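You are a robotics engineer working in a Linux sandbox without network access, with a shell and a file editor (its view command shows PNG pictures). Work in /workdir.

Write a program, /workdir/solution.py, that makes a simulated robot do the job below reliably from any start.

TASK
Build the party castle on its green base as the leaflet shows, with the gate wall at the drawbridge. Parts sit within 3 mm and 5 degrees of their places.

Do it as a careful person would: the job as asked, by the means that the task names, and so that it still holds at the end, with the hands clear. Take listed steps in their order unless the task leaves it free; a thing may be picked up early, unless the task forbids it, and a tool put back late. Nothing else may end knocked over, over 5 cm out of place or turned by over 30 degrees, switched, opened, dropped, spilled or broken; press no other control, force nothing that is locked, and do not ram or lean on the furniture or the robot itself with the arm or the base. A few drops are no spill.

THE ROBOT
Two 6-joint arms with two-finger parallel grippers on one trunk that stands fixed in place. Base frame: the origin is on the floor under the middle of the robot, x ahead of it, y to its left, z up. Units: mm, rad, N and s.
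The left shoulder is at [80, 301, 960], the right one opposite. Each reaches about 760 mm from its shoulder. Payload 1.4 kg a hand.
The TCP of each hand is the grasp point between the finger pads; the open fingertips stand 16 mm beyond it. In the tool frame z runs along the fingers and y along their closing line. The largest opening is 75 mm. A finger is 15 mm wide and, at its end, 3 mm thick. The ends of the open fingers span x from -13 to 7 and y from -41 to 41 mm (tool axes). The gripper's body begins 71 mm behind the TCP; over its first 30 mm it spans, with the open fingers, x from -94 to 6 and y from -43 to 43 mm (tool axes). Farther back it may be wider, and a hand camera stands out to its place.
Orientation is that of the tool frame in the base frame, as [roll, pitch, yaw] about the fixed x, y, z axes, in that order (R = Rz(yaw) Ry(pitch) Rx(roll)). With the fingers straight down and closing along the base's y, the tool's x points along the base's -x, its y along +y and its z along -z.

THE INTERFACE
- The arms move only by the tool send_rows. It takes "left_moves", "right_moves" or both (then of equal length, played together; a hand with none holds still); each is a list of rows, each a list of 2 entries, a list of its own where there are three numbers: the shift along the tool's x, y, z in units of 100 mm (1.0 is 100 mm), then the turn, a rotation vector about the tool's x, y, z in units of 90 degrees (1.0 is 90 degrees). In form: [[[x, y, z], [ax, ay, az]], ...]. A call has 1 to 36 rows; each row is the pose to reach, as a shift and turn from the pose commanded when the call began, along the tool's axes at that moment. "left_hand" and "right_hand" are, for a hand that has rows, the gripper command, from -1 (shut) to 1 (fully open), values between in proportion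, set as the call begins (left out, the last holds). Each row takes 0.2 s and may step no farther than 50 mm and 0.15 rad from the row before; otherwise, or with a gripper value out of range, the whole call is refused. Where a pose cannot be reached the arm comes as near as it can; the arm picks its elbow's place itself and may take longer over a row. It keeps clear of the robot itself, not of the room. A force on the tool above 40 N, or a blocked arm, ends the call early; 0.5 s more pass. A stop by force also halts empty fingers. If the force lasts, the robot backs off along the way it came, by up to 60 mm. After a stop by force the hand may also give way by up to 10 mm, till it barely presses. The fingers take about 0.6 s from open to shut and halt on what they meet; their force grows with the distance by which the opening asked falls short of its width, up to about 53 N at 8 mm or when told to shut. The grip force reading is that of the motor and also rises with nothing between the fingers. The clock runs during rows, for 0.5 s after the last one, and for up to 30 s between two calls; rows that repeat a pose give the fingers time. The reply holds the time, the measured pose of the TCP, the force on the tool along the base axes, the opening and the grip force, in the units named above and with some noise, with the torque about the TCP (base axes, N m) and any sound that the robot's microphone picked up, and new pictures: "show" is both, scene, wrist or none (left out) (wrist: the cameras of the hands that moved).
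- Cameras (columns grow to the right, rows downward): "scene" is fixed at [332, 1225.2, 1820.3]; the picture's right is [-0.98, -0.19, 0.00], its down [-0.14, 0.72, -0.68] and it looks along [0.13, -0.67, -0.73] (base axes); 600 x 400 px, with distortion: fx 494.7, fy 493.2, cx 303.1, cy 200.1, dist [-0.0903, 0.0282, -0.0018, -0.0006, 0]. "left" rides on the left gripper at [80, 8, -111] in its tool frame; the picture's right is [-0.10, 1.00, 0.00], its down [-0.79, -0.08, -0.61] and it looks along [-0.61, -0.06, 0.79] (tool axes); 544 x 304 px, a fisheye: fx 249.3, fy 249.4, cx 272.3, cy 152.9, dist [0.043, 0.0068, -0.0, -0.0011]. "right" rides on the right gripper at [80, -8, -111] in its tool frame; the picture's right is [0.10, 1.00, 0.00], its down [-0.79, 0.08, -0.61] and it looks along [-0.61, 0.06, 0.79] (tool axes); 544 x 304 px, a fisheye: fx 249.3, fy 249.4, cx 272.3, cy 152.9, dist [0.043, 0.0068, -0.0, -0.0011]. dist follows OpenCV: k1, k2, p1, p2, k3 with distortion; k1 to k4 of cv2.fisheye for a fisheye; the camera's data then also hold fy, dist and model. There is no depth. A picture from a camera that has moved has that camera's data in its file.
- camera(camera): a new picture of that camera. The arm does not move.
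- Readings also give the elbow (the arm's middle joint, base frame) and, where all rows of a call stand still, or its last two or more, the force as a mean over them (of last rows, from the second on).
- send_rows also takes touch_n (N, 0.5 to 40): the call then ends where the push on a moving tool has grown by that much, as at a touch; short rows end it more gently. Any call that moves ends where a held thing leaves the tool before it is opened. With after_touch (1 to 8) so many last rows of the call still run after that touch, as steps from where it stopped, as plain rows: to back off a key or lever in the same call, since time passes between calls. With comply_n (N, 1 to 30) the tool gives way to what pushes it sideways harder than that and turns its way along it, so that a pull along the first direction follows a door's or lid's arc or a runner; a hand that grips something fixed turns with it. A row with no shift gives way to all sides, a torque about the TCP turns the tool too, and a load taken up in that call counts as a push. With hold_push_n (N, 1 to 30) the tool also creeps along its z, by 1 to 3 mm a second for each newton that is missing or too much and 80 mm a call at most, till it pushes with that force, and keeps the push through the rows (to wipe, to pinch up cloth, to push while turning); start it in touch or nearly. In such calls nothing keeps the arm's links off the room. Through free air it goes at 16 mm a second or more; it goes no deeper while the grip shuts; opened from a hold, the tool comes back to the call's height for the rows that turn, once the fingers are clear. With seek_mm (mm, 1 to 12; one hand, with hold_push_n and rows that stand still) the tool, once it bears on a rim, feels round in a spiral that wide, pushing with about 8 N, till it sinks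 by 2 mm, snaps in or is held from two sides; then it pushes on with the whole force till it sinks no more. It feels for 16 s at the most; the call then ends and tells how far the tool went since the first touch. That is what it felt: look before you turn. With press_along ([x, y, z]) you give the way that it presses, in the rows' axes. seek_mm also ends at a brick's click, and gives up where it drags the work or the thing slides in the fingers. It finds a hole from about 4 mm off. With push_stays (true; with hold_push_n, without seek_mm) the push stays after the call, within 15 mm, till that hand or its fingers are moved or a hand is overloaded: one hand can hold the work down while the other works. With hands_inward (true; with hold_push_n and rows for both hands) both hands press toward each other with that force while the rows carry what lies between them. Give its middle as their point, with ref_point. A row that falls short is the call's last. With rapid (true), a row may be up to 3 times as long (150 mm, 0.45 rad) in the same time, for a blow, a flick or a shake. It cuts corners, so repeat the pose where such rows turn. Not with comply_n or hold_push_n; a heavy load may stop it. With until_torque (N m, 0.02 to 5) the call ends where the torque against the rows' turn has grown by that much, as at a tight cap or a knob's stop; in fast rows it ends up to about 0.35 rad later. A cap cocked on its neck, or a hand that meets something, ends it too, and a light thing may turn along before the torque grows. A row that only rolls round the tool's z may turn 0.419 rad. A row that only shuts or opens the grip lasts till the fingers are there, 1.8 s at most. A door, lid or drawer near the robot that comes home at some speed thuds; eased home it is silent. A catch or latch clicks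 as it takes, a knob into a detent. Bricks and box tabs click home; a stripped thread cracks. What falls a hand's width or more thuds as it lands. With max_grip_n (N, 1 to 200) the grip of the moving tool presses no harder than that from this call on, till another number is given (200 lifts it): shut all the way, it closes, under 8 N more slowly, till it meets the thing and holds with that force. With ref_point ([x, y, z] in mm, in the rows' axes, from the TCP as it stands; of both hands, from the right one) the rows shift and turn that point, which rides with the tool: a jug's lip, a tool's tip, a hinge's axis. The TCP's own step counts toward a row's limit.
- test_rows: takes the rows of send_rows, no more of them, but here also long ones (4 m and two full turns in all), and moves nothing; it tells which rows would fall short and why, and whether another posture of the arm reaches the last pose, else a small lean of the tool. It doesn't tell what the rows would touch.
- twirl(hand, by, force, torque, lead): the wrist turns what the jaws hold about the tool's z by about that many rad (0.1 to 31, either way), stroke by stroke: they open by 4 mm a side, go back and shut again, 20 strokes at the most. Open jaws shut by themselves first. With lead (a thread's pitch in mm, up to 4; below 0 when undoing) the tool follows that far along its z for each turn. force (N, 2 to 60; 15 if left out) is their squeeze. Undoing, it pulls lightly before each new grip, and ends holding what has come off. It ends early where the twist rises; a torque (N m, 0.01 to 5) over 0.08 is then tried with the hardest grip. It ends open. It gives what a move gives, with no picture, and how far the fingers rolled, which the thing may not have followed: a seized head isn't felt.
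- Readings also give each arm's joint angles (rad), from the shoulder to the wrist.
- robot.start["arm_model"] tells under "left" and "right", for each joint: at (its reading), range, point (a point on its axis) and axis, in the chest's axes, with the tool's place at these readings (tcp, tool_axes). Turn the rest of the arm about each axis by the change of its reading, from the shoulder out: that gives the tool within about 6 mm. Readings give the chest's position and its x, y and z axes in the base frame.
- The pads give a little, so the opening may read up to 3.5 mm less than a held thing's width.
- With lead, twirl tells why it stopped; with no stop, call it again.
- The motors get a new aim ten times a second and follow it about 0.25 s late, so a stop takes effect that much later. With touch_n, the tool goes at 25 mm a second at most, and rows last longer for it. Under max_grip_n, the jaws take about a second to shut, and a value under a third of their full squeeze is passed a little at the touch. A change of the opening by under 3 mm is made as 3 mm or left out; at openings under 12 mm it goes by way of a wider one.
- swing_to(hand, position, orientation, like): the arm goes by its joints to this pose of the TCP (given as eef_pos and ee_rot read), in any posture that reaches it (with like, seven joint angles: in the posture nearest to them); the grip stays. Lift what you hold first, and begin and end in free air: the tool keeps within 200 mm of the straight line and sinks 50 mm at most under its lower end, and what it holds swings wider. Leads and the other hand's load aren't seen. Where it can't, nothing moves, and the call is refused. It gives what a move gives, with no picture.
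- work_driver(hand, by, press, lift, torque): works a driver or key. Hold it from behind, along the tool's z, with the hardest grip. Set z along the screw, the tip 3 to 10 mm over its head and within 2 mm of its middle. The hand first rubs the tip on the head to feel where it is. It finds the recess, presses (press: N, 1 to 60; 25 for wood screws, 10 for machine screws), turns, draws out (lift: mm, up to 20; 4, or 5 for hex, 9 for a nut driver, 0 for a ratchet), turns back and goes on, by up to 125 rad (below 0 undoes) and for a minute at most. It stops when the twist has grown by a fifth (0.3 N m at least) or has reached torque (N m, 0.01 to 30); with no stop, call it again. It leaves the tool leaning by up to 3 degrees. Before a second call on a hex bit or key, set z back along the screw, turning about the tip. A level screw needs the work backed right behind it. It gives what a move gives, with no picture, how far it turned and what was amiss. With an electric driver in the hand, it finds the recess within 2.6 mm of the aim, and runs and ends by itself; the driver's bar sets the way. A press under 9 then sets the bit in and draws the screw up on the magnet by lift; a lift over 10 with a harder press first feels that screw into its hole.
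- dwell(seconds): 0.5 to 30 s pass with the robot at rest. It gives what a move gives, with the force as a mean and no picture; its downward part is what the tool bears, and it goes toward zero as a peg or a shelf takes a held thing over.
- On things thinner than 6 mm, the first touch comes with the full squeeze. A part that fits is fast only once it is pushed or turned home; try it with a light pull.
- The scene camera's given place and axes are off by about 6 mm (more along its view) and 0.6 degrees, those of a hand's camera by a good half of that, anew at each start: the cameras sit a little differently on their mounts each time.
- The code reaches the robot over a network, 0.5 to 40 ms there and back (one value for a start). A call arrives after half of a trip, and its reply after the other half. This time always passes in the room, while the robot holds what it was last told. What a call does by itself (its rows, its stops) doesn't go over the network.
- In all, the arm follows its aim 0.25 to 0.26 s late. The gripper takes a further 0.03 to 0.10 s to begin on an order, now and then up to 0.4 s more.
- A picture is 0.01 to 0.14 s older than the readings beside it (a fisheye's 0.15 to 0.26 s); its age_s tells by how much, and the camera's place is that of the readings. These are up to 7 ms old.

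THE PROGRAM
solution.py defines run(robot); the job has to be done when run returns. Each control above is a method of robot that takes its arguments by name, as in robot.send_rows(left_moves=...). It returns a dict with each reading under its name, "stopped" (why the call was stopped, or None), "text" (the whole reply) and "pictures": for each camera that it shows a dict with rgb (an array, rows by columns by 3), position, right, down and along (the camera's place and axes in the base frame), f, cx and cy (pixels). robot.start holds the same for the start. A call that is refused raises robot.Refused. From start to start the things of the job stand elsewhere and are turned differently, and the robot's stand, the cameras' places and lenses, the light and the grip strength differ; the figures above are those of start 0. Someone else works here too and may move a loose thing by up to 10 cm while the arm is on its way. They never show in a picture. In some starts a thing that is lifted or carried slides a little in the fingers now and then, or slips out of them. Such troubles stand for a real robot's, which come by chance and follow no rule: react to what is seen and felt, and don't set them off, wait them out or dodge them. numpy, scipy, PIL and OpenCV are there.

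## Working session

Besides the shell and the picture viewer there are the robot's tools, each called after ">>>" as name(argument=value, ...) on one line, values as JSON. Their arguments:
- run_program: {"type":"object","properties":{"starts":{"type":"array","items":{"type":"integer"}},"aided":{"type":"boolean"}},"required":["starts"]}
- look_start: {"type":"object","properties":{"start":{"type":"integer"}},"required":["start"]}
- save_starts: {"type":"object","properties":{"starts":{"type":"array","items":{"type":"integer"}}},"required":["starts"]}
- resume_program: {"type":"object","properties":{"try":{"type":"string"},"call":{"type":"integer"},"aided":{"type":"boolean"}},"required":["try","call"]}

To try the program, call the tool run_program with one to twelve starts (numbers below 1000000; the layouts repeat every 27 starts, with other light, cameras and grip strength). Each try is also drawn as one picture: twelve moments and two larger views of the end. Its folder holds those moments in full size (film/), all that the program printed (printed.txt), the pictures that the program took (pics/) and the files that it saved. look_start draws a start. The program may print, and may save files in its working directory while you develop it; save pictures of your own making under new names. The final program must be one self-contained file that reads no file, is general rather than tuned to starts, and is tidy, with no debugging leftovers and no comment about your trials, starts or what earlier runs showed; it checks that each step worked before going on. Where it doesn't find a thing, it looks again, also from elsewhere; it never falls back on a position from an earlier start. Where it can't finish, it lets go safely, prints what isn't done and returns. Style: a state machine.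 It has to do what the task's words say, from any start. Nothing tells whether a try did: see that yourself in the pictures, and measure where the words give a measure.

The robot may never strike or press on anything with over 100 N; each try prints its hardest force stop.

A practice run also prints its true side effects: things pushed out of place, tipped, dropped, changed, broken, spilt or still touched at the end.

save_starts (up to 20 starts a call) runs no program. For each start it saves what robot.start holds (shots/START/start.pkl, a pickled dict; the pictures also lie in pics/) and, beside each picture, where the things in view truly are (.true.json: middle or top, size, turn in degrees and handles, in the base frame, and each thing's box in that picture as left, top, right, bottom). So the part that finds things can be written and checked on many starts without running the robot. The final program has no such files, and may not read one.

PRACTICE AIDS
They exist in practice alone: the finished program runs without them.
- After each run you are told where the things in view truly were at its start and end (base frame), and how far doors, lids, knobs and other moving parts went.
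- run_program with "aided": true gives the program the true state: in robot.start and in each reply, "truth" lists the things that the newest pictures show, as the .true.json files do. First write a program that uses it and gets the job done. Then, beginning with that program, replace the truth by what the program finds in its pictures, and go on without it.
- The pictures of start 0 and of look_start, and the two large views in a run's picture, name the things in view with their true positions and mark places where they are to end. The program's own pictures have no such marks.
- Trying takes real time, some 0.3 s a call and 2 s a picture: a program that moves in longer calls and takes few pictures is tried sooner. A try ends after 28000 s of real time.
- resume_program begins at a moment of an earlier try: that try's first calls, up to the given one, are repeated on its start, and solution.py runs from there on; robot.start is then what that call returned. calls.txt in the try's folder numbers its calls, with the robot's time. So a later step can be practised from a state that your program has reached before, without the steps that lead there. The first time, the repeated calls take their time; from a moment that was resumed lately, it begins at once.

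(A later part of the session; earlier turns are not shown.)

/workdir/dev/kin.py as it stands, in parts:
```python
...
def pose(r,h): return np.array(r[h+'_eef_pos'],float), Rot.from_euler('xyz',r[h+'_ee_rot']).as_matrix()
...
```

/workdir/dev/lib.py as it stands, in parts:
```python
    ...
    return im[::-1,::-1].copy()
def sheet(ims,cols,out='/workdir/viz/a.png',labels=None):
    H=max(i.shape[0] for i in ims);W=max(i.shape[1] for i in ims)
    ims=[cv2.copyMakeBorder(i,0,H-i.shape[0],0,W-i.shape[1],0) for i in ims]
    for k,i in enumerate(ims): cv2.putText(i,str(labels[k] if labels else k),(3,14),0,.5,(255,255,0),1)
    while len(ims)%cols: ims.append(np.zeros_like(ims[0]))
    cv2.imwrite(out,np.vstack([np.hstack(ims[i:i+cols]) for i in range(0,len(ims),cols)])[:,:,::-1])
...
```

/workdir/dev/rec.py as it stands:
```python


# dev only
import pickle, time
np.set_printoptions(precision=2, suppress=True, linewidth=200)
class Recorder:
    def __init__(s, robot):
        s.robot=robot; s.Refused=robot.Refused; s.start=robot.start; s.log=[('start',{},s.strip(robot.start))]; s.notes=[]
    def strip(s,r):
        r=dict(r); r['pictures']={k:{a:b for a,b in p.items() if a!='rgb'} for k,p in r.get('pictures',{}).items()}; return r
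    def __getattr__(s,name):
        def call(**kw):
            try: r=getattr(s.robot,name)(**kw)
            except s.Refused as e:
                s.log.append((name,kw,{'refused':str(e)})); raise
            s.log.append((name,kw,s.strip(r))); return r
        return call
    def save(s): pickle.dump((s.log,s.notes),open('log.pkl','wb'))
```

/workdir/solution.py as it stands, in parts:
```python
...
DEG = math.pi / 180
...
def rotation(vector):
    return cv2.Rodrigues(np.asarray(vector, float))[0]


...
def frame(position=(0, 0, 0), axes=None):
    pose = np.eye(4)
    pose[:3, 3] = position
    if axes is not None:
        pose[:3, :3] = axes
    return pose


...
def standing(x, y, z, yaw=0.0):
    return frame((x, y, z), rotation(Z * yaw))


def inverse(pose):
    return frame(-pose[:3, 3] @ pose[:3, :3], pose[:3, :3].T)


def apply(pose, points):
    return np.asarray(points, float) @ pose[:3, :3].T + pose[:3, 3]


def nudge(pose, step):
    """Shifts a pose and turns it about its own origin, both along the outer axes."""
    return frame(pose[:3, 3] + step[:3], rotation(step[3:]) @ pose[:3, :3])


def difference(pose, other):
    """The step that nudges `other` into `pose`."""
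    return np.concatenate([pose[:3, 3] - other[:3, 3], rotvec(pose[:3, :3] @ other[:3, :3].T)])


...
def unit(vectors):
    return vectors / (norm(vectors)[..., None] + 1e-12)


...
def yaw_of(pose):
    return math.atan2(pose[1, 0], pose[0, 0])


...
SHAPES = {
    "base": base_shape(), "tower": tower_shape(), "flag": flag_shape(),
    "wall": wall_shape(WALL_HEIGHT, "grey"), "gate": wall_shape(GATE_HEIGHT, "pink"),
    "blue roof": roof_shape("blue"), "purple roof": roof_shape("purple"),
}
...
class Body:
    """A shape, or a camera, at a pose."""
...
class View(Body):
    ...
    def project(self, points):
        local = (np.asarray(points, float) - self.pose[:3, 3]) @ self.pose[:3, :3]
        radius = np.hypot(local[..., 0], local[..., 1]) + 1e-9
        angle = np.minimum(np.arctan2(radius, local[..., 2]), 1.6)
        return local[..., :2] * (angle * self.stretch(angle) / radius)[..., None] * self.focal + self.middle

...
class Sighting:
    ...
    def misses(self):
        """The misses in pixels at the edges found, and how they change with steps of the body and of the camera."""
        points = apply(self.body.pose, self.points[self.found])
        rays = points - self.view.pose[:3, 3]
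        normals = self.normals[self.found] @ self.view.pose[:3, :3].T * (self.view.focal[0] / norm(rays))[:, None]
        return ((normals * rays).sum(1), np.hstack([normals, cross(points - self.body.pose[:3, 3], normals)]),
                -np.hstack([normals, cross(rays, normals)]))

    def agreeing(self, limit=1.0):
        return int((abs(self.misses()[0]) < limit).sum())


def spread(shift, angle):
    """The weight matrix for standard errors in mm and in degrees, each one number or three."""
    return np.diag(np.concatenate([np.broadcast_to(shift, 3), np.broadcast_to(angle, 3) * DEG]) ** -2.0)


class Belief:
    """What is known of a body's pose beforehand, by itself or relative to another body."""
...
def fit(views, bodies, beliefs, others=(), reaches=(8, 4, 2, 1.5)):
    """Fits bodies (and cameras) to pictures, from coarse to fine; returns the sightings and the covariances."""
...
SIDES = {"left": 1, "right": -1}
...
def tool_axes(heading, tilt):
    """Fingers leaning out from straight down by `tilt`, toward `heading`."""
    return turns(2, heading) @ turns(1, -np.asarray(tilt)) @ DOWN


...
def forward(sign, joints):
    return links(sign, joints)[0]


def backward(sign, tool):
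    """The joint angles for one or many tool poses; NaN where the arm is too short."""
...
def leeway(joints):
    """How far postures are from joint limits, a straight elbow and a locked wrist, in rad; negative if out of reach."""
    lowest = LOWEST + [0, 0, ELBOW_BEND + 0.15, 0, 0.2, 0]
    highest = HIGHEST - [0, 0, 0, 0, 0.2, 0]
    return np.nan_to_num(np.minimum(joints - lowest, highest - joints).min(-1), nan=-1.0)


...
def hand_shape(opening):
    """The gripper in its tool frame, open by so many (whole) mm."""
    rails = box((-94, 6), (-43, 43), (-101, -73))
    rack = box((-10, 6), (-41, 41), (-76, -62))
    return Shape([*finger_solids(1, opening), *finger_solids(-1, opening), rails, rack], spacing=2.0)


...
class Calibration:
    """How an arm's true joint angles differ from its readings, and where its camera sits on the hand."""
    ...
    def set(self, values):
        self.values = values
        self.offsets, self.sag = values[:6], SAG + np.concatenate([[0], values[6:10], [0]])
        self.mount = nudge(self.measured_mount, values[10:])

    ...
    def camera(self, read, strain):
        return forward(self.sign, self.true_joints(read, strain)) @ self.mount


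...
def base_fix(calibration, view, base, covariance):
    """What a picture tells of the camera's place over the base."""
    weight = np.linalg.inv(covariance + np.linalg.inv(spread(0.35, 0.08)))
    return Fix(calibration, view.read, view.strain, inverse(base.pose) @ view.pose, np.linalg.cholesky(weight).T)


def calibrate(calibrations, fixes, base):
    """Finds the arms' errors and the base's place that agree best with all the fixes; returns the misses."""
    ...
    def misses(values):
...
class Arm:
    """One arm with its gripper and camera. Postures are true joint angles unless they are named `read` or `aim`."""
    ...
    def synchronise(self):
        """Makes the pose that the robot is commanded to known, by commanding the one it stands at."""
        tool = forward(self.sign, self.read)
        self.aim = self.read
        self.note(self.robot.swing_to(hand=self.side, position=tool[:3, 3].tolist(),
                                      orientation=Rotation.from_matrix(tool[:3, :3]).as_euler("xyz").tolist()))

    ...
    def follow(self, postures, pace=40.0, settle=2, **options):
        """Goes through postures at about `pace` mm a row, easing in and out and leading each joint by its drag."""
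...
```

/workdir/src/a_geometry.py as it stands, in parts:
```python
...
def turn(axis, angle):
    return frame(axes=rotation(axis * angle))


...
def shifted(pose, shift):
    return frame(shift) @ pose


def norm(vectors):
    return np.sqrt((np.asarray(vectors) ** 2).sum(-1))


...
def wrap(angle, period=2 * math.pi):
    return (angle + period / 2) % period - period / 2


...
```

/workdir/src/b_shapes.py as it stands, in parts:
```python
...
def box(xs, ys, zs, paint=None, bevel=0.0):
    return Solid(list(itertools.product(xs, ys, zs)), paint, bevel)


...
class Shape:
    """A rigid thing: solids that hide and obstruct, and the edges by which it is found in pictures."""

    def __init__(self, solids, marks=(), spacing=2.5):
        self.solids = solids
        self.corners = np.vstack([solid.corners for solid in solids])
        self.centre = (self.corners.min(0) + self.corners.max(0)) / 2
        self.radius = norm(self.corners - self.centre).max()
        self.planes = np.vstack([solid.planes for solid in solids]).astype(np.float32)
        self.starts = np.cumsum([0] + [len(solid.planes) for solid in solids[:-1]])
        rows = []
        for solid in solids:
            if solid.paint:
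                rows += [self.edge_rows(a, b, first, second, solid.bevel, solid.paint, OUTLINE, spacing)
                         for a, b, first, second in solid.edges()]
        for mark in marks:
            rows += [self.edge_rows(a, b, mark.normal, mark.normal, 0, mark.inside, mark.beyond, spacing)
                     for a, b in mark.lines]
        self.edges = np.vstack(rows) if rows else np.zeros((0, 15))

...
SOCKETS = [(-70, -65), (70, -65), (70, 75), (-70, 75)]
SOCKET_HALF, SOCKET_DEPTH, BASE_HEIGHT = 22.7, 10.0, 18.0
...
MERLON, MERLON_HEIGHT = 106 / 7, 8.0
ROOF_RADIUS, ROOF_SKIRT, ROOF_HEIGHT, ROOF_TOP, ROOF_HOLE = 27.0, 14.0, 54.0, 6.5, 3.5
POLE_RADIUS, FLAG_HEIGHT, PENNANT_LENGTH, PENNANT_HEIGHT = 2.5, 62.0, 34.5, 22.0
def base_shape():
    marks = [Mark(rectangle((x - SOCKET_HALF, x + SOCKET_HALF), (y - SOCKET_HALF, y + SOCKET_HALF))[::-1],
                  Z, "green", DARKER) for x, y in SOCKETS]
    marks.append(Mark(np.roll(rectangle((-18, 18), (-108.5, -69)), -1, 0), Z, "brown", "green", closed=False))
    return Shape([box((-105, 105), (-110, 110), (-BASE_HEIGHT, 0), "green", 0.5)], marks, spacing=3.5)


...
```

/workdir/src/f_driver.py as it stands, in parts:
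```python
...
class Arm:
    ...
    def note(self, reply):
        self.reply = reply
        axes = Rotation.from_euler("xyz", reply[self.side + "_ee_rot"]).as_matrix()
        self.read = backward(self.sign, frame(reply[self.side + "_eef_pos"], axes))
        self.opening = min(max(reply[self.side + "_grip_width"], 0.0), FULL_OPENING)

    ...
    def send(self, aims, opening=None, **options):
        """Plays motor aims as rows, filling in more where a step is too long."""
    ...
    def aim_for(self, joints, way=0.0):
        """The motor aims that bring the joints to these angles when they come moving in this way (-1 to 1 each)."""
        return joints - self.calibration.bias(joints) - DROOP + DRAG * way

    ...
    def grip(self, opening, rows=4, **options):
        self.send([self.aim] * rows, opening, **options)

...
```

```bash
cd /workdir; cat > dev/lab.py <<'E'


# dev lab
import json, os
def truth_things(start):
    T={}
    for c in ['scene','left','right']:
        for t in json.load(open(f'/workdir/shots/{start%27}/pics/000_{c}.true.json'))['things']: T[(t['name'],tuple(t['centre']))]=t
    out=[]
    for t in T.values():
        k={'castle base':'base','castle tower':'tower','castle wall':'wall','gate wall':'gate','castle flag':'flag','tower roof':'blue roof' if t['centre'][1]>0 else 'purple roof'}[t['name']]
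        b=Body(standing(*t['centre'],t['yaw']*DEG)@frame(-SHAPES[k].centre),SHAPES[k]); b.kind=k; b.tilt=t['tilt']; out.append(b)
    return sorted(out,key=lambda b:(b.kind,b.pose[0,3]))
def fmt(d): return np.round(d*[1,1,1,1/DEG,1/DEG,1/DEG],2)
def overlay(v,sightings,sc=2,lim=1.0):
    im=cv2.resize(np.clip(v.image,0,255).astype(np.uint8),None,fx=sc,fy=sc,interpolation=cv2.INTER_CUBIC)
    for s in sightings:
        if s.view is not v or not len(s.points): continue
        uv=(v.project(apply(s.body.pose,s.points))+.5)*sc-.5; m=np.full(len(uv),np.nan); m[s.found]=s.misses()[0]
        for u,e in zip(uv,m):
            c=(255,0,0) if np.isnan(e) else (255,255,0) if abs(e)>lim else (0,255,255)
            x,y=int(round(u[0])),int(round(u[1])); im[max(y,0):y+1,max(x,0):x+1]=c
    return im[::-1,::-1,::-1].copy()
class Lab:
    def __init__(s,robot,start=None,load=None):
        s.rec=Recorder(robot); s.n=0
        if load:
            d=pickle.load(open(f'/workdir/runs/{load}.pkl','rb')); s.first=d['call']
            s.arms={}
            for h,(a,c) in d['arms'].items():
                arm=s.arms[h]=Arm.__new__(Arm); arm.__dict__.update(a); arm.robot=s.rec
                arm.calibration=Calibration(arm.sign,c[0]); arm.calibration.set(c[1])
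            s.things=[]
            for k,p in d['things']: b=Body(p,SHAPES[k]); b.kind=k; s.things.append(b)
            s.extra=d['extra']
        else:
            s.first=0; s.things=truth_things(start); s.arms={h:Arm(s.rec,h) for h in SIDES}; s.extra={}
        s.base=s.things[0]; s.L=s.arms['left']; s.R=s.arms['right']
    def kind(s,k): return [b for b in s.things if b.kind==k]
    def ckpt(s,name):
        call=s.first+len(s.rec.log)-1
        pickle.dump(dict(call=call,extra=s.extra,things=[(b.kind,b.pose) for b in s.things],arms={h:({k:v for k,v in a.__dict__.items() if k not in('robot','calibration','reply')},(a.calibration.mount,a.calibration.values)) for h,a in s.arms.items()}),open(name+'.pkl','wb'))
        print('ckpt',name,'call',call)
    def calib(s,n=12):
        rng=np.random.default_rng(1); c=s.base.pose[:3,3].copy(); V=[]
        for side,arm in s.arms.items():
            arm.synchronise(); home=arm.joints; U=[]; s.extra[side+'home']=home
            while len(U)<n:
                tilt=rng.uniform(-15,55)*DEG; head=rng.uniform(-110,110)*DEG
                R=tool_axes(head,tilt)@rotation(X*rng.uniform(-.4,.4)); cam=frame(axes=R)@arm.given_mount
                ray=cam[:3,:3]@unit(np.array([rng.uniform(-.7,.7),rng.uniform(-.4,0),1]))
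                T=frame(c-ray*rng.uniform(170,380)-cam[:3,3],R); q=backward(arm.sign,T)
                if leeway(q)<.1 or T[2,3]<(890 if T[1,3]>170 else 850) or (T@arm.given_mount)[2,3]<900 or arm.sign*T[1,3]<-80 or T[0,3]<230: continue
                P=forward(arm.sign,np.linspace(arm.joints,q,12))
                if (P[:,2,3]<np.where(P[:,1,3]>170,885,845)).any(): continue
                arm.follow([q]); U.append(arm.look())
            arm.follow([home])
            for v in U: v.pose=arm.given_mount
            hand=Body(np.eye(4),hand_shape(75))
            fit(U[:8],[hand],[Belief(U[0],spread(3,.35))]+[Belief(v,spread(.001,.001),np.eye(4),U[0]) for v in U[1:8]],reaches=(12,8,4,2,1.5))
            arm.calibration.mount=U[0].pose; V+=U
        P0=s.base.pose
        for it in range(2):
            fixes=[]
            for v in V:
                c=v.arm.calibration; v.pose=c.camera(v.read,v.strain); v.screens=[Body(v.pose@inverse(c.mount),hand_shape(75))]
                S,C=fit([v],[s.base],[Belief(v,spread(15,4))],reaches=(25,15,8,4,2,1.5) if it==0 else (8,4,2,1.5))
                if S[0].agreeing()>150 and S[0].agreeing()>.75*len(S[0].points): fixes.append(base_fix(c,v,s.base,C[v]))
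            m=calibrate([a.calibration for a in s.arms.values()],fixes,s.base); print(len(fixes),m.round(1),fmt(difference(s.base.pose,P0)))
        move=s.base.pose@inverse(P0)
        for b in s.things[1:]: b.pose=move@b.pose
    def look(s,arm):
        v=arm.look(); v.hand=Body(v.pose@inverse(arm.calibration.mount),hand_shape(round(arm.opening))); v.screens=[v.hand]; return v
    def save(s,v,S,name=''):
        s.n+=1; cv2.imwrite(f'o{s.n:02d}{name}.png',overlay(v,S))
    def line(s,arm,T,pace=25,n=4,**o):
        T0=arm.tool; d=difference(T,T0); Q=arm.calibration.backward(np.array([nudge(T0,d*(k+1)/n) for k in range(n)]))
        assert (leeway(Q)>0).all(),Q
        arm.follow(Q,pace,**o)
    def go(s,arm,T,**o):
        q=arm.calibration.backward(T); assert leeway(q)>0,q; arm.follow([q],**o)
    def refit(s,arm,b,prior=spread([6,6,2],[.3,.3,4]),save=True):
        v=s.look(arm); S,C=fit([v],[b],[Belief(b,prior)],s.things,reaches=(20,12,6,3,1.5))
        if save: s.save(v,S)
        print('refit',b.kind,b.pose[:3,3],round(yaw_of(b.pose)/DEG,1),S[0].agreeing(),len(S[0].points))
    def state(s,arm,tag=''):
        r=arm.reply; h=arm.side
        print(tag,'t',r.get('clock'),'tcp',arm.tool[:3,3],'F',r[h+'_contact_force'],'w',r[h+'_grip_width'],r[h+'_finger_force'],'strain',np.round((arm.aim-arm.read)*1e3))
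    def inhand(s,arm,b,hold,targets,prior=spread([2,.3,2],[1,3,1]),save=True):
        """fits held part and camera vs targets; returns the hold and tool pose"""
        v=s.look(arm); m=arm.calibration.mount; p0=v.pose; b.pose=v.hand.pose@hold
        R=np.kron(np.eye(2),v.hand.pose[:3,:3])
        S,C=fit([v],[b]+targets,[Belief(v,spread(3,.7)),Belief(b,R@prior@R.T,inverse(m)@hold,v)],s.things,reaches=(10,5,2.5,1.5))
        if save: s.save(v,S)
        tool=v.pose@inverse(m); new=inverse(tool)@b.pose
        s.last=dict(cam=fmt(difference(v.pose,p0)),hold=fmt(difference(new,hold)),n=[(x.agreeing(),len(x.points)) for x in S])
        return new,tool
E
cat > dev/m.py <<'E'


def run(robot):
    lab=Lab(robot,START)
    try:
        lab.calib(); lab.ckpt('cal')
    finally: lab.rec.save()
E
cat > dev/lb.sh <<'E'
#!/bin/sh
cd /workdir; cat src/[a-y]_*.py dev/rec.py dev/lab.py dev/m.py > solution.py; python3 -m py_compile solution.py
E
chmod +x dev/lb.sh; sed -i 's/START/2/' dev/m.py; dev/lb.sh
```

```text
(no output)
```

>>> run_program(starts=[2])

```text
start 2: the program ran to its end; ended at 99 s after 52 calls; force stops 0; side effects: none; picture: runs/011_start2/film.png
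truly, at the start (base frame, mm): castle base middle [379.0, 66.0, 739.0], turned -167.0 degrees; castle tower middle [398.0, 470.0, 794.0], turned 98.0 degrees; castle wall middle [412.0, -201.0, 770.0], turned -87.0 degrees; tower roof middle [260.0, 456.0, 766.0], turned 92.0 degrees; castle flag middle [287.0, 263.0, 769.0], turned -90.0 degrees; castle tower middle [447.0, 370.0, 794.0], turned -128.0 degrees; castle wall middle [288.0, -208.0, 770.0], turned -87.0 degrees; tower roof middle [224.0, -200.0, 763.0], turned 97.0 degrees; castle flag middle [349.0, 263.0, 769.0], turned -90.0 degrees; castle tower middle [568.0, 514.0, 785.0], turned 75.0 degrees; castle wall middle [474.0, -198.0, 770.0], turned -87.0 degrees; tower roof middle [329.0, -354.0, 766.0], turned 102.0 degrees; castle flag middle [411.0, 263.0, 769.0], turned -90.0 degrees; castle tower middle [326.0, 553.0, 785.0], turned -63.0 degrees; gate wall middle [350.0, -205.0, 778.0], turned -87.0 degrees; tower roof middle [226.0, 262.0, 763.0], turned -55.0 degrees
truly, at the end (base frame, mm): castle base middle [379.0, 66.0, 739.0], turned -167.0 degrees; castle tower middle [398.0, 470.0, 794.0], turned 98.0 degrees; castle wall middle [412.0, -201.0, 770.0], turned -87.0 degrees; tower roof middle [260.0, 456.0, 766.0], turned 92.0 degrees; castle flag middle [287.0, 263.0, 769.0], turned -90.0 degrees; castle tower middle [447.0, 370.0, 794.0], turned -128.0 degrees; castle wall middle [288.0, -208.0, 770.0], turned -87.0 degrees; tower roof middle [224.0, -200.0, 763.0], turned 97.0 degrees; castle flag middle [349.0, 263.0, 769.0], turned -90.0 degrees; castle tower middle [568.0, 514.0, 785.0], turned 75.0 degrees; castle wall middle [474.0, -198.0, 770.0], turned -87.0 degrees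; tower roof middle [329.0, -354.0, 766.0], turned 102.0 degrees; castle flag middle [411.0, 263.0, 769.0], turned -90.0 degrees; castle tower middle [326.0, 553.0, 785.0], turned -63.0 degrees; gate wall middle [350.0, -205.0, 778.0], turned -87.0 degrees; tower roof middle [226.0, 262.0, 763.0], turned -55.0 degrees
24 [1.5 1.3 1.1 2.  1.5 2.4 1.8 2.  2.6 2.  1.2 1.4 1.5 0.9 1.3 1.4 4.  2.6 2.2 1.1 1.8 3.2 2.2 1.1] [ 0.71 -5.01  0.    0.    0.   -0.55]
24 [1.6 1.3 1.2 2.  1.4 2.4 1.8 2.  2.6 2.  1.2 1.4 1.5 0.9 1.3 1.6 3.8 2.3 2.1 1.1 1.9 3.1 2.2 1.2] [ 0.8  -5.1   0.    0.    0.   -0.56]
ckpt cal call 52
```

```bash
cd /workdir; cat >> dev/lab.py <<'E'
    def approach(s,arm,q,way=np.array([.7,1,1,-1,1,1]),amp=.06,n=7):
        way=np.asarray(way,float); q0=q-way*amp; sg=np.sign(way)
        d=abs(q0-arm.joints).max(); k=max(2,int(d/.04)+1); start=arm.joints
        back=[arm.aim_for(start+(q0-start)*(i+1)/k,np.sign(q0-start)) for i in range(k)]
        sh=np.cumsum([1.0]*(n-2)+[.7,.4]); sh/=sh[-1]
        aims=[arm.aim_for(q0+(q-q0)*t,sg) for t in sh]
        arm.send(back+back[-1:]+aims+aims[-1:]*2+[arm.aim_for(q,.5*sg)])
    def pick(s,arm,b,G,width,force=30,back=50):
        """G: tool in part frame"""
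        T=b.pose@G; pre=T@frame((0,0,-back)); up=pre.copy(); up[2,3]=max(up[2,3],900)
        s.go(arm,up,opening=width); s.refit(arm,b); T=b.pose@G; s.line(arm,T@frame((0,0,-back))); s.refit(arm,b); T=b.pose@G
        s.line(arm,T,15); print('at grasp',fmt(difference(arm.tool,T))); hold=inverse(arm.tool)@b.pose
        arm.grip(0,6,max_grip_n=force); s.state(arm,'gripped')
        hold=inverse(arm.tool)@b.pose
        return hold
E
cat > dev/m.py <<'E'


def run(robot):
    lab=Lab(robot,load='011_start2/cal'); L=lab.L
    try:
        t=lab.kind('tower')[2]
        k=min(range(4),key=lambda k:abs(wrap(yaw_of(t.pose)+k*math.pi/2-.2))); t.pose=t.pose@turn(Z,k*math.pi/2)
        G=frame((0,0,84),tool_axes(0,20*DEG)); hold=lab.pick(L,t,G,68)
        lab.line(L,shifted(L.tool,(0,0,40)),15); lab.state(L,'lifted')
        hold=inverse(G); hold,tool=lab.inhand(L,t,hold,[],spread([3,.5,3],[2,4,2])); print(lab.last)
        S=apply(lab.base.pose,[(x,y,0) for x,y in SOCKETS]); print(S); i=int(np.argmax(norm(S[:,:2]-[60,300])))
        yaw=min([yaw_of(lab.base.pose)+k*math.pi/2 for k in range(4)],key=lambda a:abs(wrap(a+.7)))
        goal=standing(*S[i],yaw)
        lab.go(L,shifted(goal,(0,0,50))@inverse(hold)); hold,tool=lab.inhand(L,t,hold,[lab.base]); print(lab.last)
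        lab.extra.update(hold=hold,goal=goal); lab.ckpt('held')
        corr=np.zeros(6)
        for it in range(8):
            want=shifted(goal,(0,0,6)); q=L.calibration.backward(want@inverse(hold))
            lab.approach(L,q+corr); hold,tool=lab.inhand(L,t,hold,[lab.base],spread([.5,.3,.5],[.5,.5,.5]),save=it<2)
            e=L.calibration.backward(want@inverse(hold))-L.calibration.backward(tool)
            print(it,'err',fmt(difference(t.pose,want)),'q',np.round(e*1e3,1),lab.last)
            corr+=e*(1 if it==0 else .6)
        lab.extra.update(hold=hold,corr=corr); lab.ckpt('hover')
    finally: lab.rec.save()
E
dev/lb.sh
```

```text
(no output)
```

>>> resume_program(try="011_start2", call=52)

```text
start 2: the program ran to its end; ended at 144 s after 26 calls; force stops 0; side effects: castle tower1 is still touched; picture: runs/012_start2/film.png
truly, at the start (base frame, mm): castle base middle [379.0, 66.0, 739.0], turned -167.0 degrees; castle tower middle [398.0, 470.0, 794.0], turned 98.0 degrees; castle wall middle [412.0, -201.0, 770.0], turned -87.0 degrees; tower roof middle [260.0, 456.0, 766.0], turned 92.0 degrees; castle flag middle [287.0, 263.0, 769.0], turned -90.0 degrees; castle tower middle [447.0, 370.0, 794.0], turned -128.0 degrees; castle wall middle [288.0, -208.0, 770.0], turned -87.0 degrees; tower roof middle [224.0, -200.0, 763.0], turned 97.0 degrees; castle flag middle [349.0, 263.0, 769.0], turned -90.0 degrees; castle tower middle [568.0, 514.0, 785.0], turned 75.0 degrees; castle wall middle [474.0, -198.0, 770.0], turned -87.0 degrees; tower roof middle [329.0, -354.0, 766.0], turned 102.0 degrees; castle flag middle [411.0, 263.0, 769.0], turned -90.0 degrees; castle tower middle [326.0, 553.0, 785.0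], turned -63.0 degrees; gate wall middle [350.0, -205.0, 778.0], turned -87.0 degrees; tower roof middle [226.0, 262.0, 763.0], turned -55.0 degrees
truly, at the end (base frame, mm): castle base middle [340.0, -11.0, 739.0], turned -178.0 degrees; castle tower middle [470.0, 356.0, 794.0], turned 78.0 degrees; castle wall middle [412.0, -201.0, 770.0], turned -87.0 degrees; tower roof middle [338.0, 395.0, 766.0], turned 69.0 degrees; castle flag middle [292.0, 204.0, 768.0], turned -111.0 degrees; castle tower middle [464.0, 10.0, 810.0], turned 102.0 degrees; castle wall middle [288.0, -208.0, 770.0], turned -87.0 degrees; tower roof middle [224.0, -200.0, 763.0], turned 97.0 degrees; castle flag middle [349.0, 181.0, 768.0], turned -112.0 degrees; castle tower middle [568.0, 514.0, 785.0], turned 75.0 degrees; castle wall middle [474.0, -198.0, 770.0], turned -87.0 degrees; tower roof middle [329.0, -354.0, 766.0], turned 102.0 degrees; castle flag middle [405.0, 158.0, 768.0], turned -112.0 degrees; castle tower middle [326.0, 553.0, 785.0], turned -63.0 degrees; gate wall middle [350.0, -205.0, 778.0], turned -87.0 degrees; tower roof middle [227.0, 237.0, 762.0], turned -84.0 degrees
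38.22] 51.4 239 247
at grasp [-0.79 -0.4  -0.95 -0.3   0.05 -0.5 ]
gripped t 108.8 tcp [450.16 364.59 821.38] F [-0.1, -0.7, 2.2] w 43.7 30.5 strain [-3. 12.  2. -4. -0. -0.]
lifted t 110.7 tcp [447.86 364.23 860.24] F [-1.4, 0.6, -4.4] w 43.7 30.7 strain [  0. -17. -17.   6.   1.   1.]
{'cam': array([0., 0., 0., 0., 0., 0.]), 'hold': array([-2.52, -0.05, -0.27, -0.14, -0.14, -0.84]), 'n': [(208, 230)]}
[[434.15 139.46 748.  ]
 [297.44 109.3  748.  ]
 [327.6  -27.41 748.  ]
 [464.31   2.74 748.  ]]
{'cam': array([-1.95,  0.1 , -0.92,  0.1 ,  0.21, -0.25]), 'hold': array([ 6.75, -0.46, -3.97,  0.26,  5.76, -0.62]), 'n': [(148, 227), (2, 153)]}
ckpt held call 62
0 err [-1.54  3.2  -4.46  1.08  0.56  0.61] q [ -2.2 -14.5  11.7 -13.2 -13.8  -9.2] {'cam': array([ 0.27,  0.05, -0.37,  0.05, -0.1 ,  0.03]), 'hold': array([ 0.18, -0.03, -0.07, -0.01,  0.37, -0.22]), 'n': [(150, 227), (2, 138)]}
1 err [ 1.32 -0.77 -0.09 -0.29 -0.48 -0.09] q [  0.1   5.6 -12.3  15.9   0.2   1.7] {'cam': array([ 0.64,  0.14, -0.81,  0.1 , -0.22,  0.04]), 'hold': array([ 0.35,  0.05, -0.13, -0.04,  0.2 , -0.05]), 'n': [(152, 226), (1, 149)]}
2 err [ 2.29 -4.22  3.2  -0.35 -0.35 -0.05] q [-3.7 -3.  16.4 -3.9  0.7 -3.5] {'cam': array([ 1.14, -1.95,  0.54, -0.35, -0.3 ,  0.1 ]), 'hold': array([ 0.42,  0.  , -0.07,  0.01,  0.32,  0.08]), 'n': [(155, 226), (3, 150)]}
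3 err [-1.06  2.03 -1.26  0.08  0.27  0.07] q [ 3.   0.8 -5.8 -0.1  2.   1.3] {'cam': array([ 0.56,  0.11, -0.73,  0.09, -0.2 ,  0.04]), 'hold': array([ 0.08,  0.05, -0.34, -0.03,  0.13, -0.06]), 'n': [(153, 227), (1, 137)]}
4 err [-1.73  2.32 -2.17  0.32  0.23 -0.31] q [ 1.1 -0.7 -6.  -2.  -0.   7.4] {'cam': array([ 0.63,  0.12, -0.82,  0.11, -0.22,  0.05]), 'hold': array([ 0.01, -0.05, -0.72,  0.06,  0.19,  0.13]), 'n': [(155, 227), (2, 138)]}
5 err [-0.45  0.75  1.18  0.23  0.08 -0.09] q [-0.4  0.3  5.4 -9.7 -1.9  2.1] {'cam': array([ 0.4 ,  0.08, -0.51,  0.07, -0.14,  0.03]), 'hold': array([ 0.45, -0.07, -0.16,  0.11,  0.28,  0.28]), 'n': [(145, 226), (2, 149)]}
6 err [ 0.69  2.77 -3.02  0.58  0.1   0.05] q [ 1.6 -8.6  5.1 -4.7 -6.9  3.6] {'cam': array([ 0.66,  0.14, -0.87,  0.41, -0.17,  0.29]), 'hold': array([ 0.46, -0.12, -0.12,  0.16,  0.35,  0.3 ]), 'n': [(155, 226), (2, 136)]}
7 err [ 1.34 -2.99  2.44 -0.6  -0.2  -0.14] q [ 0.1  2.   3.8  3.   7.3 -0.3] {'cam': array([ 0.92, -0.92, -0.13, -0.12, -0.28,  0.06]), 'hold': array([ 0.57, -0.07, -0.31,  0.1 ,  0.41,  0.23]), 'n': [(166, 228), (3, 146)]}
ckpt hover call 78
```

View /workdir/runs/012_start2/film.png

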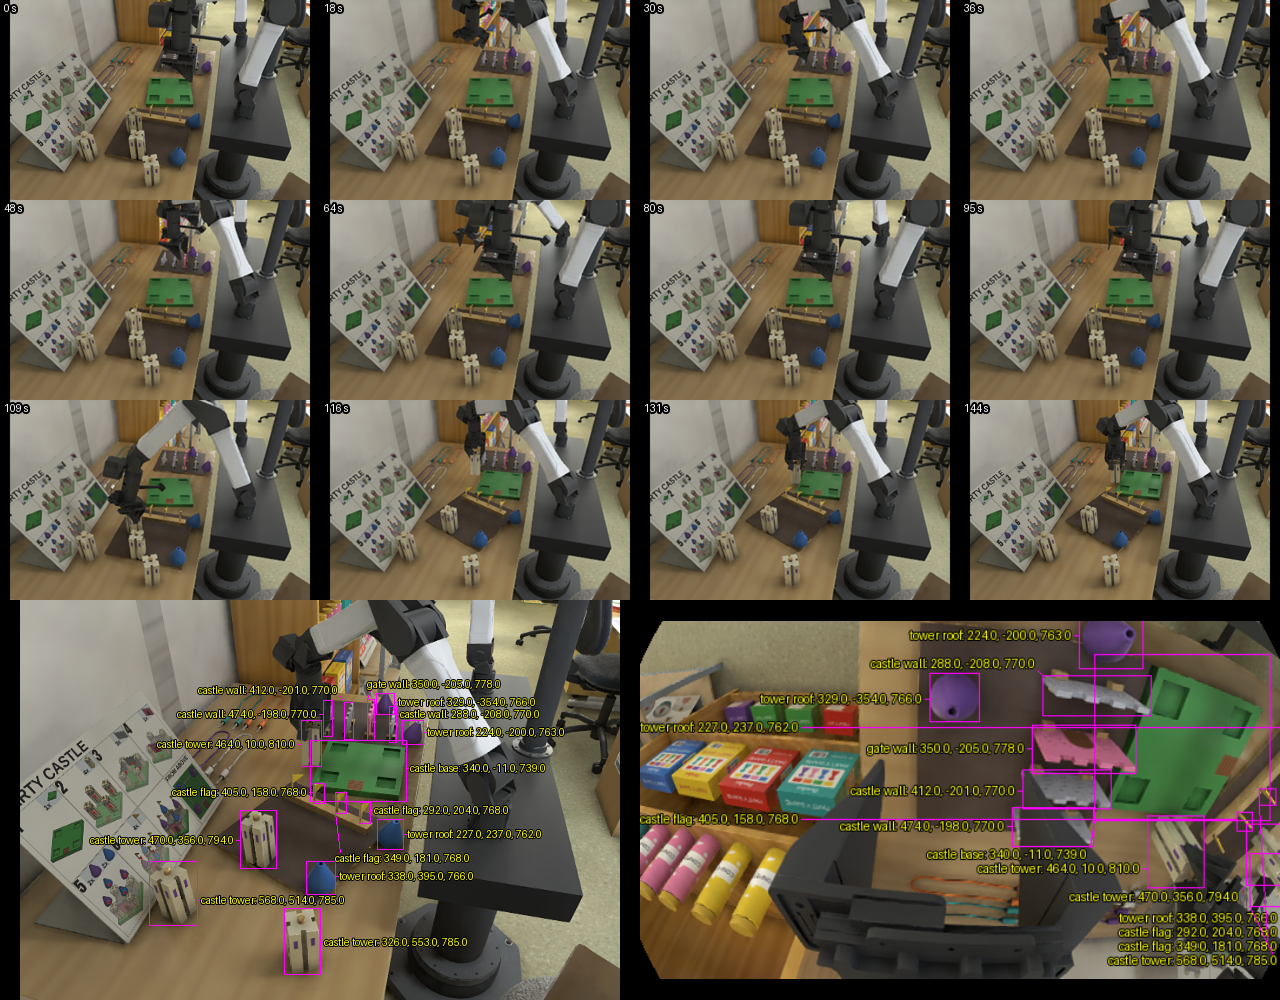

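```bash
cd /workdir; cat >> dev/lab.py <<'E'
    def seek(s,arm,push=8,wide=5,rows=5):
        down=(forward(arm.sign,arm.aim)[:3,:3].T@(forward(arm.sign,arm.read)[:3,:3]@arm.tool[:3,:3].T@-Z)).tolist()
        r=s.rec.send_rows(**{arm.side+'_moves':[[[0,0,0],[0,0,0]]]*rows},hold_push_n=push,seek_mm=wide,press_along=down)
        arm.note(r); arm.aim=arm.read; print('SEEK',r['stopped'],[l for l in r['text'].split('\n') if not l.startswith(('left','right','chest'))]); s.state(arm)
E
cat > dev/m.py <<'E'


def run(robot):
    lab=Lab(robot,load='011_start2/cal'); L=lab.L
    try:
        t=lab.kind('tower')[2]
        k=min(range(4),key=lambda k:abs(wrap(yaw_of(t.pose)+k*math.pi/2-.2))); t.pose=t.pose@turn(Z,k*math.pi/2)
        G=frame((0,0,84),tool_axes(0,20*DEG)); hold=lab.pick(L,t,G,68)
        lab.line(L,shifted(L.tool,(0,0,110)),25); lab.state(L,'lifted')
        hold=inverse(G); hold,tool=lab.inhand(L,t,hold,[],spread([3,.5,3],[2,4,2])); print(lab.last)
        S=apply(lab.base.pose,[(x,y,0) for x,y in SOCKETS]); i=int(np.argmax(norm(S[:,:2]-[60,300])))
        yaw=min([yaw_of(lab.base.pose)+k*math.pi/2 for k in range(4)],key=lambda a:abs(wrap(a+.7)))
        goal=standing(*S[i],yaw)
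        lab.go(L,shifted(goal,(0,0,90))@inverse(hold)); hold,tool=lab.inhand(L,t,hold,[lab.base]); print(lab.last)
        lab.extra.update(hold=hold,goal=goal); lab.ckpt('held')
        want=shifted(goal,(0,0,6)); lab.line(L,want@inverse(hold),15); hold,tool=lab.inhand(L,t,hold,[lab.base],spread([.5,.3,.5],[.5,.5,.5]))
        print('err',fmt(difference(t.pose,goal)),lab.last); lab.state(L)
        lab.extra.update(hold=hold); lab.ckpt('hover')
        lab.seek(L); hold,tool=lab.inhand(L,t,hold,[lab.base],spread([.5,.3,.5],[.5,.5,.5]))
        print('err',fmt(difference(t.pose,goal)),lab.last)
    finally: lab.rec.save()
E
dev/lb.sh
```

```text
(no output)
```

>>> resume_program(try="011_start2", call=52)

```text
start 2: the program ran to its end; ended at 138 s after 14 calls; force stops 0; side effects: castle tower1 is still touched; picture: runs/013_start2/film.png
truly, at the start (base frame, mm): castle base middle [379.0, 66.0, 739.0], turned -167.0 degrees; castle tower middle [398.0, 470.0, 794.0], turned 98.0 degrees; castle wall middle [412.0, -201.0, 770.0], turned -87.0 degrees; tower roof middle [260.0, 456.0, 766.0], turned 92.0 degrees; castle flag middle [287.0, 263.0, 769.0], turned -90.0 degrees; castle tower middle [447.0, 370.0, 794.0], turned -128.0 degrees; castle wall middle [288.0, -208.0, 770.0], turned -87.0 degrees; tower roof middle [224.0, -200.0, 763.0], turned 97.0 degrees; castle flag middle [349.0, 263.0, 769.0], turned -90.0 degrees; castle tower middle [568.0, 514.0, 785.0], turned 75.0 degrees; castle wall middle [474.0, -198.0, 770.0], turned -87.0 degrees; tower roof middle [329.0, -354.0, 766.0], turned 102.0 degrees; castle flag middle [411.0, 263.0, 769.0], turned -90.0 degrees; castle tower middle [326.0, 553.0, 785.0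], turned -63.0 degrees; gate wall middle [350.0, -205.0, 778.0], turned -87.0 degrees; tower roof middle [226.0, 262.0, 763.0], turned -55.0 degrees
truly, at the end (base frame, mm): castle base middle [379.0, 66.0, 739.0], turned -167.0 degrees; castle tower middle [398.0, 470.0, 794.0], turned 98.0 degrees; castle wall middle [412.0, -201.0, 770.0], turned -87.0 degrees; tower roof middle [260.0, 456.0, 766.0], turned 92.0 degrees; castle flag middle [287.0, 263.0, 769.0], turned -90.0 degrees; castle tower middle [465.0, 9.0, 795.0], turned 103.0 degrees; castle wall middle [288.0, -208.0, 770.0], turned -87.0 degrees; tower roof middle [224.0, -200.0, 763.0], turned 97.0 degrees; castle flag middle [349.0, 263.0, 769.0], turned -90.0 degrees; castle tower middle [568.0, 514.0, 785.0], turned 75.0 degrees; castle wall middle [474.0, -198.0, 770.0], turned -87.0 degrees; tower roof middle [329.0, -354.0, 766.0], turned 102.0 degrees; castle flag middle [411.0, 263.0, 769.0], turned -90.0 degrees; castle tower middle [326.0, 553.0, 785.0], turned -63.0 degrees; gate wall middle [350.0, -205.0, 778.0], turned -87.0 degrees; tower roof middle [226.0, 262.0, 763.0], turned -55.0 degrees
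refit tower [450.22 365.98 737.91] 51.5 240 251
refit tower [450.68 365.72 738.33] 51.9 231 247
at grasp [-1.55 -0.24 -1.26 -0.09  0.42 -0.48]
gripped t 108.8 tcp [450.24 365.22 821.06] F [-1.4, -0.8, 2.1] w 43.7 30.9 strain [-3.  8.  7. -9.  3.  0.]
lifted t 111.1 tcp [449.76 364.53 931.86] F [2.9, -0.3, -1.2] w 43.7 30.8 strain [ -1. -17. -11.   5.  -0.   1.]
{'cam': array([0., 0., 0., 0., 0., 0.]), 'hold': array([-2.18, -1.02, -0.88,  0.64,  0.07, -1.18]), 'n': [(210, 230)]}
{'cam': array([ 0.22, -0.45,  0.04, -0.01, -0.14, -0.13]), 'hold': array([-0.28, -0.3 ,  0.35,  0.17, -0.05,  0.29]), 'n': [(212, 230), (149, 149)]}
ckpt held call 62
err [-1.9   1.67  1.93  0.65  0.27  0.36] {'cam': array([-0.81, -1.01,  0.28,  0.07, -0.2 , -0.11]), 'hold': array([ 0.03,  0.02, -0.08,  0.  , -0.01,  0.13]), 'n': [(213, 225), (141, 142)]}
 t 119.1 tcp [462.91   6.42 832.37] F [-3.5, 2.5, -0.8] w 43.7 30.7 strain [ -1.   2.   9. -13.   2.   0.]
ckpt hover call 64
SEEK None ['clock: 137.9', 'the left tool went since the first touch: [0.1, 0.8, -0.5]']
 t 137.9 tcp [464.77   8.17 819.83] F [-10.7, 2.9, 9.0] w 43.7 30.6 strain [0. 0. 0. 0. 0. 0.]
err [ 0.93 -4.36 -8.31 -2.88 -0.39  0.44] {'cam': array([-1.85, -2.8 ,  1.51, -0.26, -0.17, -0.34]), 'hold': array([ 0.54,  0.01, -0.49, -0.09,  0.52,  0.02]), 'n': [(164, 200), (145, 151)]}
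```

```bash
cd /workdir; cat > dev/tile.py <<'E'
import sys,cv2,numpy as np
# tile.py cols scale files...
cols=int(sys.argv[1]);sc=float(sys.argv[2]);ims=[cv2.resize(cv2.imread(f),None,fx=sc,fy=sc,interpolation=cv2.INTER_AREA if sc<1 else cv2.INTER_CUBIC) for f in sys.argv[3:]]
H=max(i.shape[0] for i in ims);W=max(i.shape[1] for i in ims)
ims=[cv2.copyMakeBorder(i,0,H-i.shape[0],0,W-i.shape[1],0) for i in ims]
for f,i in zip(sys.argv[3:],ims): cv2.putText(i,f.split('/')[-1][:-4],(3,14),0,.5,(0,255,255),1)
while len(ims)%cols: ims.append(np.zeros_like(ims[0]))
cv2.imwrite('/workdir/viz/a.png',np.vstack([np.hstack(ims[i:i+cols]) for i in range(0,len(ims),cols)]))
E
python3 dev/tile.py 1 1 runs/013_start2/o05.png runs/013_start2/o06.png
```

```text
(no output)
```

View /workdir/viz/a.png

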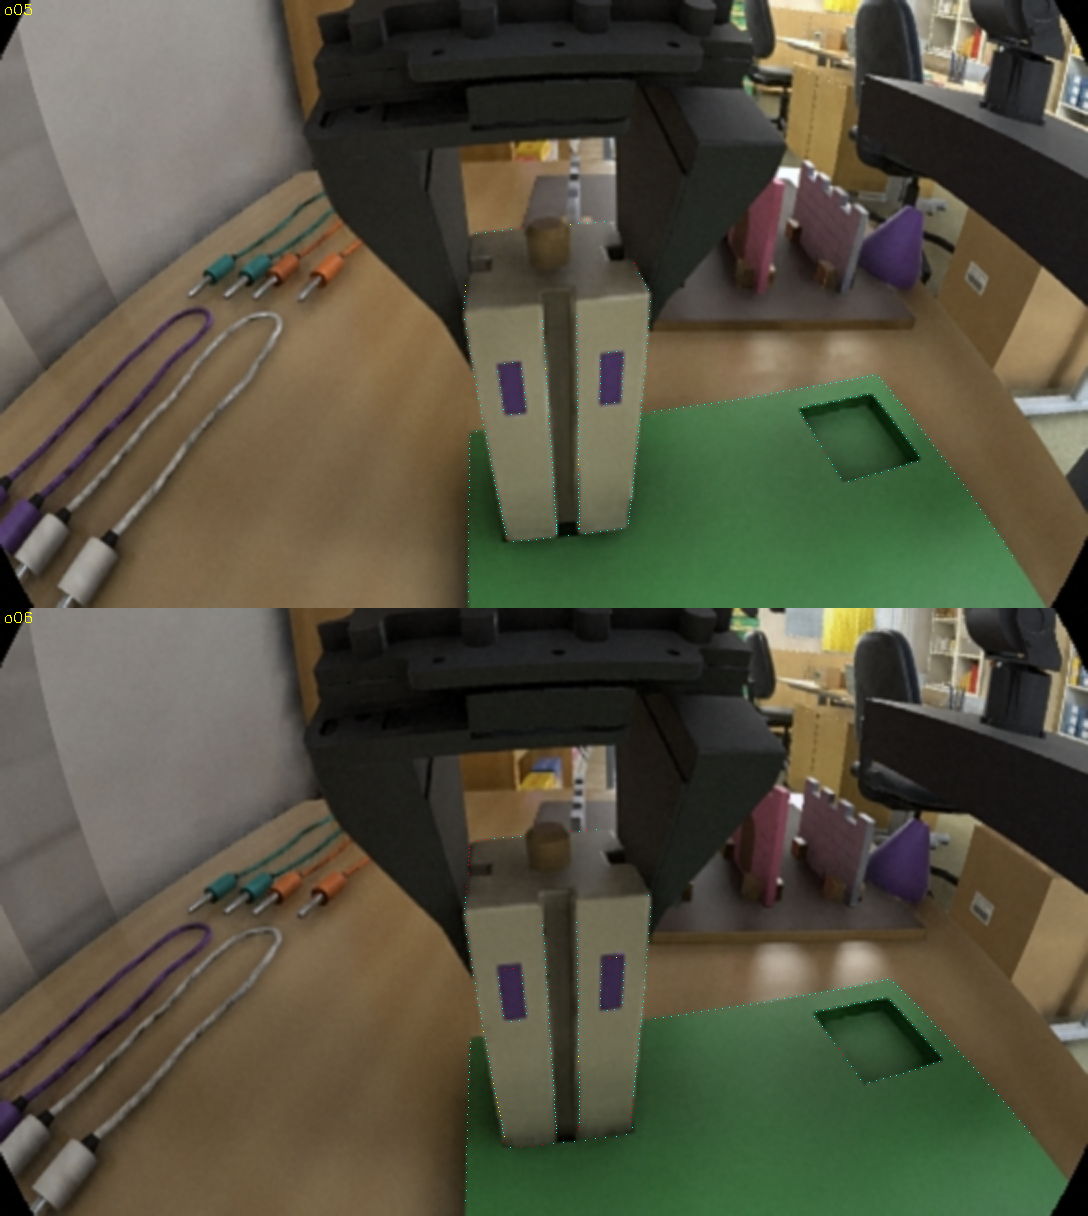

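```bash
cd /workdir; python3 - <<'E'
import re
s=open('src/b_shapes.py').read()
s=s.replace('''    def __init__(self, solids, marks=(), spacing=2.5):
        self.solids = solids''','''    def __init__(self, solids, marks=(), spacing=2.5, hull=None):
        """The outline is that of the painted solids, or that of `hull` if one is given."""
        self.solids = solids''')
s=s.replace('''        for solid in solids:
            if solid.paint:''','''        for solid in [hull] if hull else solids:
            if solid.paint:''')
s=s.replace('''    return Shape([box((-105, 105), (-110, 110), (-BASE_HEIGHT, 0), "green", 0.5)], marks, spacing=3.5)''','''    xs, ys, heights = (-105, 105), (-110, 110), (-BASE_HEIGHT, 0)
    (left, front), (right, back) = SOCKETS[0], SOCKETS[2]

    def strips(low, first, second, high):
        return [(low, first - SOCKET_HALF), (first + SOCKET_HALF, second - SOCKET_HALF), (second + SOCKET_HALF, high)]

    solids = [box(xs, ys, (-BASE_HEIGHT, -SOCKET_DEPTH))]
    solids += [box(strip, ys, heights) for strip in strips(xs[0], left, right, xs[1])]
    solids += [box(xs, strip, heights) for strip in strips(ys[0], front, back, ys[1])]
    return Shape(solids, marks, spacing=3.5, hull=box(xs, ys, heights, "green", 0.5))''')
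s=s.replace("27.0, 14.0, 54.0, 6.5, 3.5","27.0, 13.0, 54.0, 6.75, 3.8")
open('src/b_shapes.py','w').write(s)
s=open('dev/lab.py').read()
s=s.replace("Belief(b,R@prior@R.T,inverse(m)@hold,v)],","Belief(b,R@prior@R.T,inverse(m)@hold,v)]+[Belief(x,spread([2,2,.1],[.1,.1,.7])) for x in targets if free],").replace("save=True):\n        \"\"\"fits","save=True,free=False):\n        \"\"\"fits")
s=s.replace("arm.note(r); arm.aim=arm.read; print('SEEK',r['stopped'],[l for l in r['text'].split('\\n') if not l.startswith(('left','right','chest'))]); s.state(arm)","arm.note(r); arm.aim=arm.read; print('  SEEK',r['stopped'],[l for l in r['text'].split('\\n') if not l.startswith(('left','right','chest'))],r[arm.side+'_contact_force']); arm.synchronise()")
open('dev/lab.py','w').write(s)
E
cat > dev/m.py <<'E'


def run(robot):
    lab=Lab(robot,load='013_start2/held'); L=lab.L; t=lab.kind('tower')[2]; hold=lab.extra['hold']; rel=inverse(lab.base.pose)@lab.extra['goal']
    rng=np.random.default_rng(0)
    def see(save=False):
        nonlocal hold
        hold,tool=lab.inhand(L,t,hold,[lab.base],spread([1.5,.5,1.5],[1,2,1]),save=save,free=True)
        return fmt(difference(t.pose,lab.base.pose@rel))
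    try:
        for it in range(10):
            goal=lab.base.pose@rel; off=np.array([*rng.uniform(-2,2,2),0])
            lab.line(L,shifted(goal,off+(0,0,7))@inverse(hold),15); print(it,'hover',see())
            if it%2: lab.seek(L)
            else: lab.line(L,shifted(goal,off+(0,0,-12))@inverse(hold),4); print('  plain',L.reply['left_contact_force'])
            print('   ->',see(True),lab.last['n'],lab.base.pose[:2,3])
            lab.line(L,shifted(L.tool,(0,0,40)),10)
    finally: lab.rec.save()
E
dev/lb.sh
```

```text
(no output)
```

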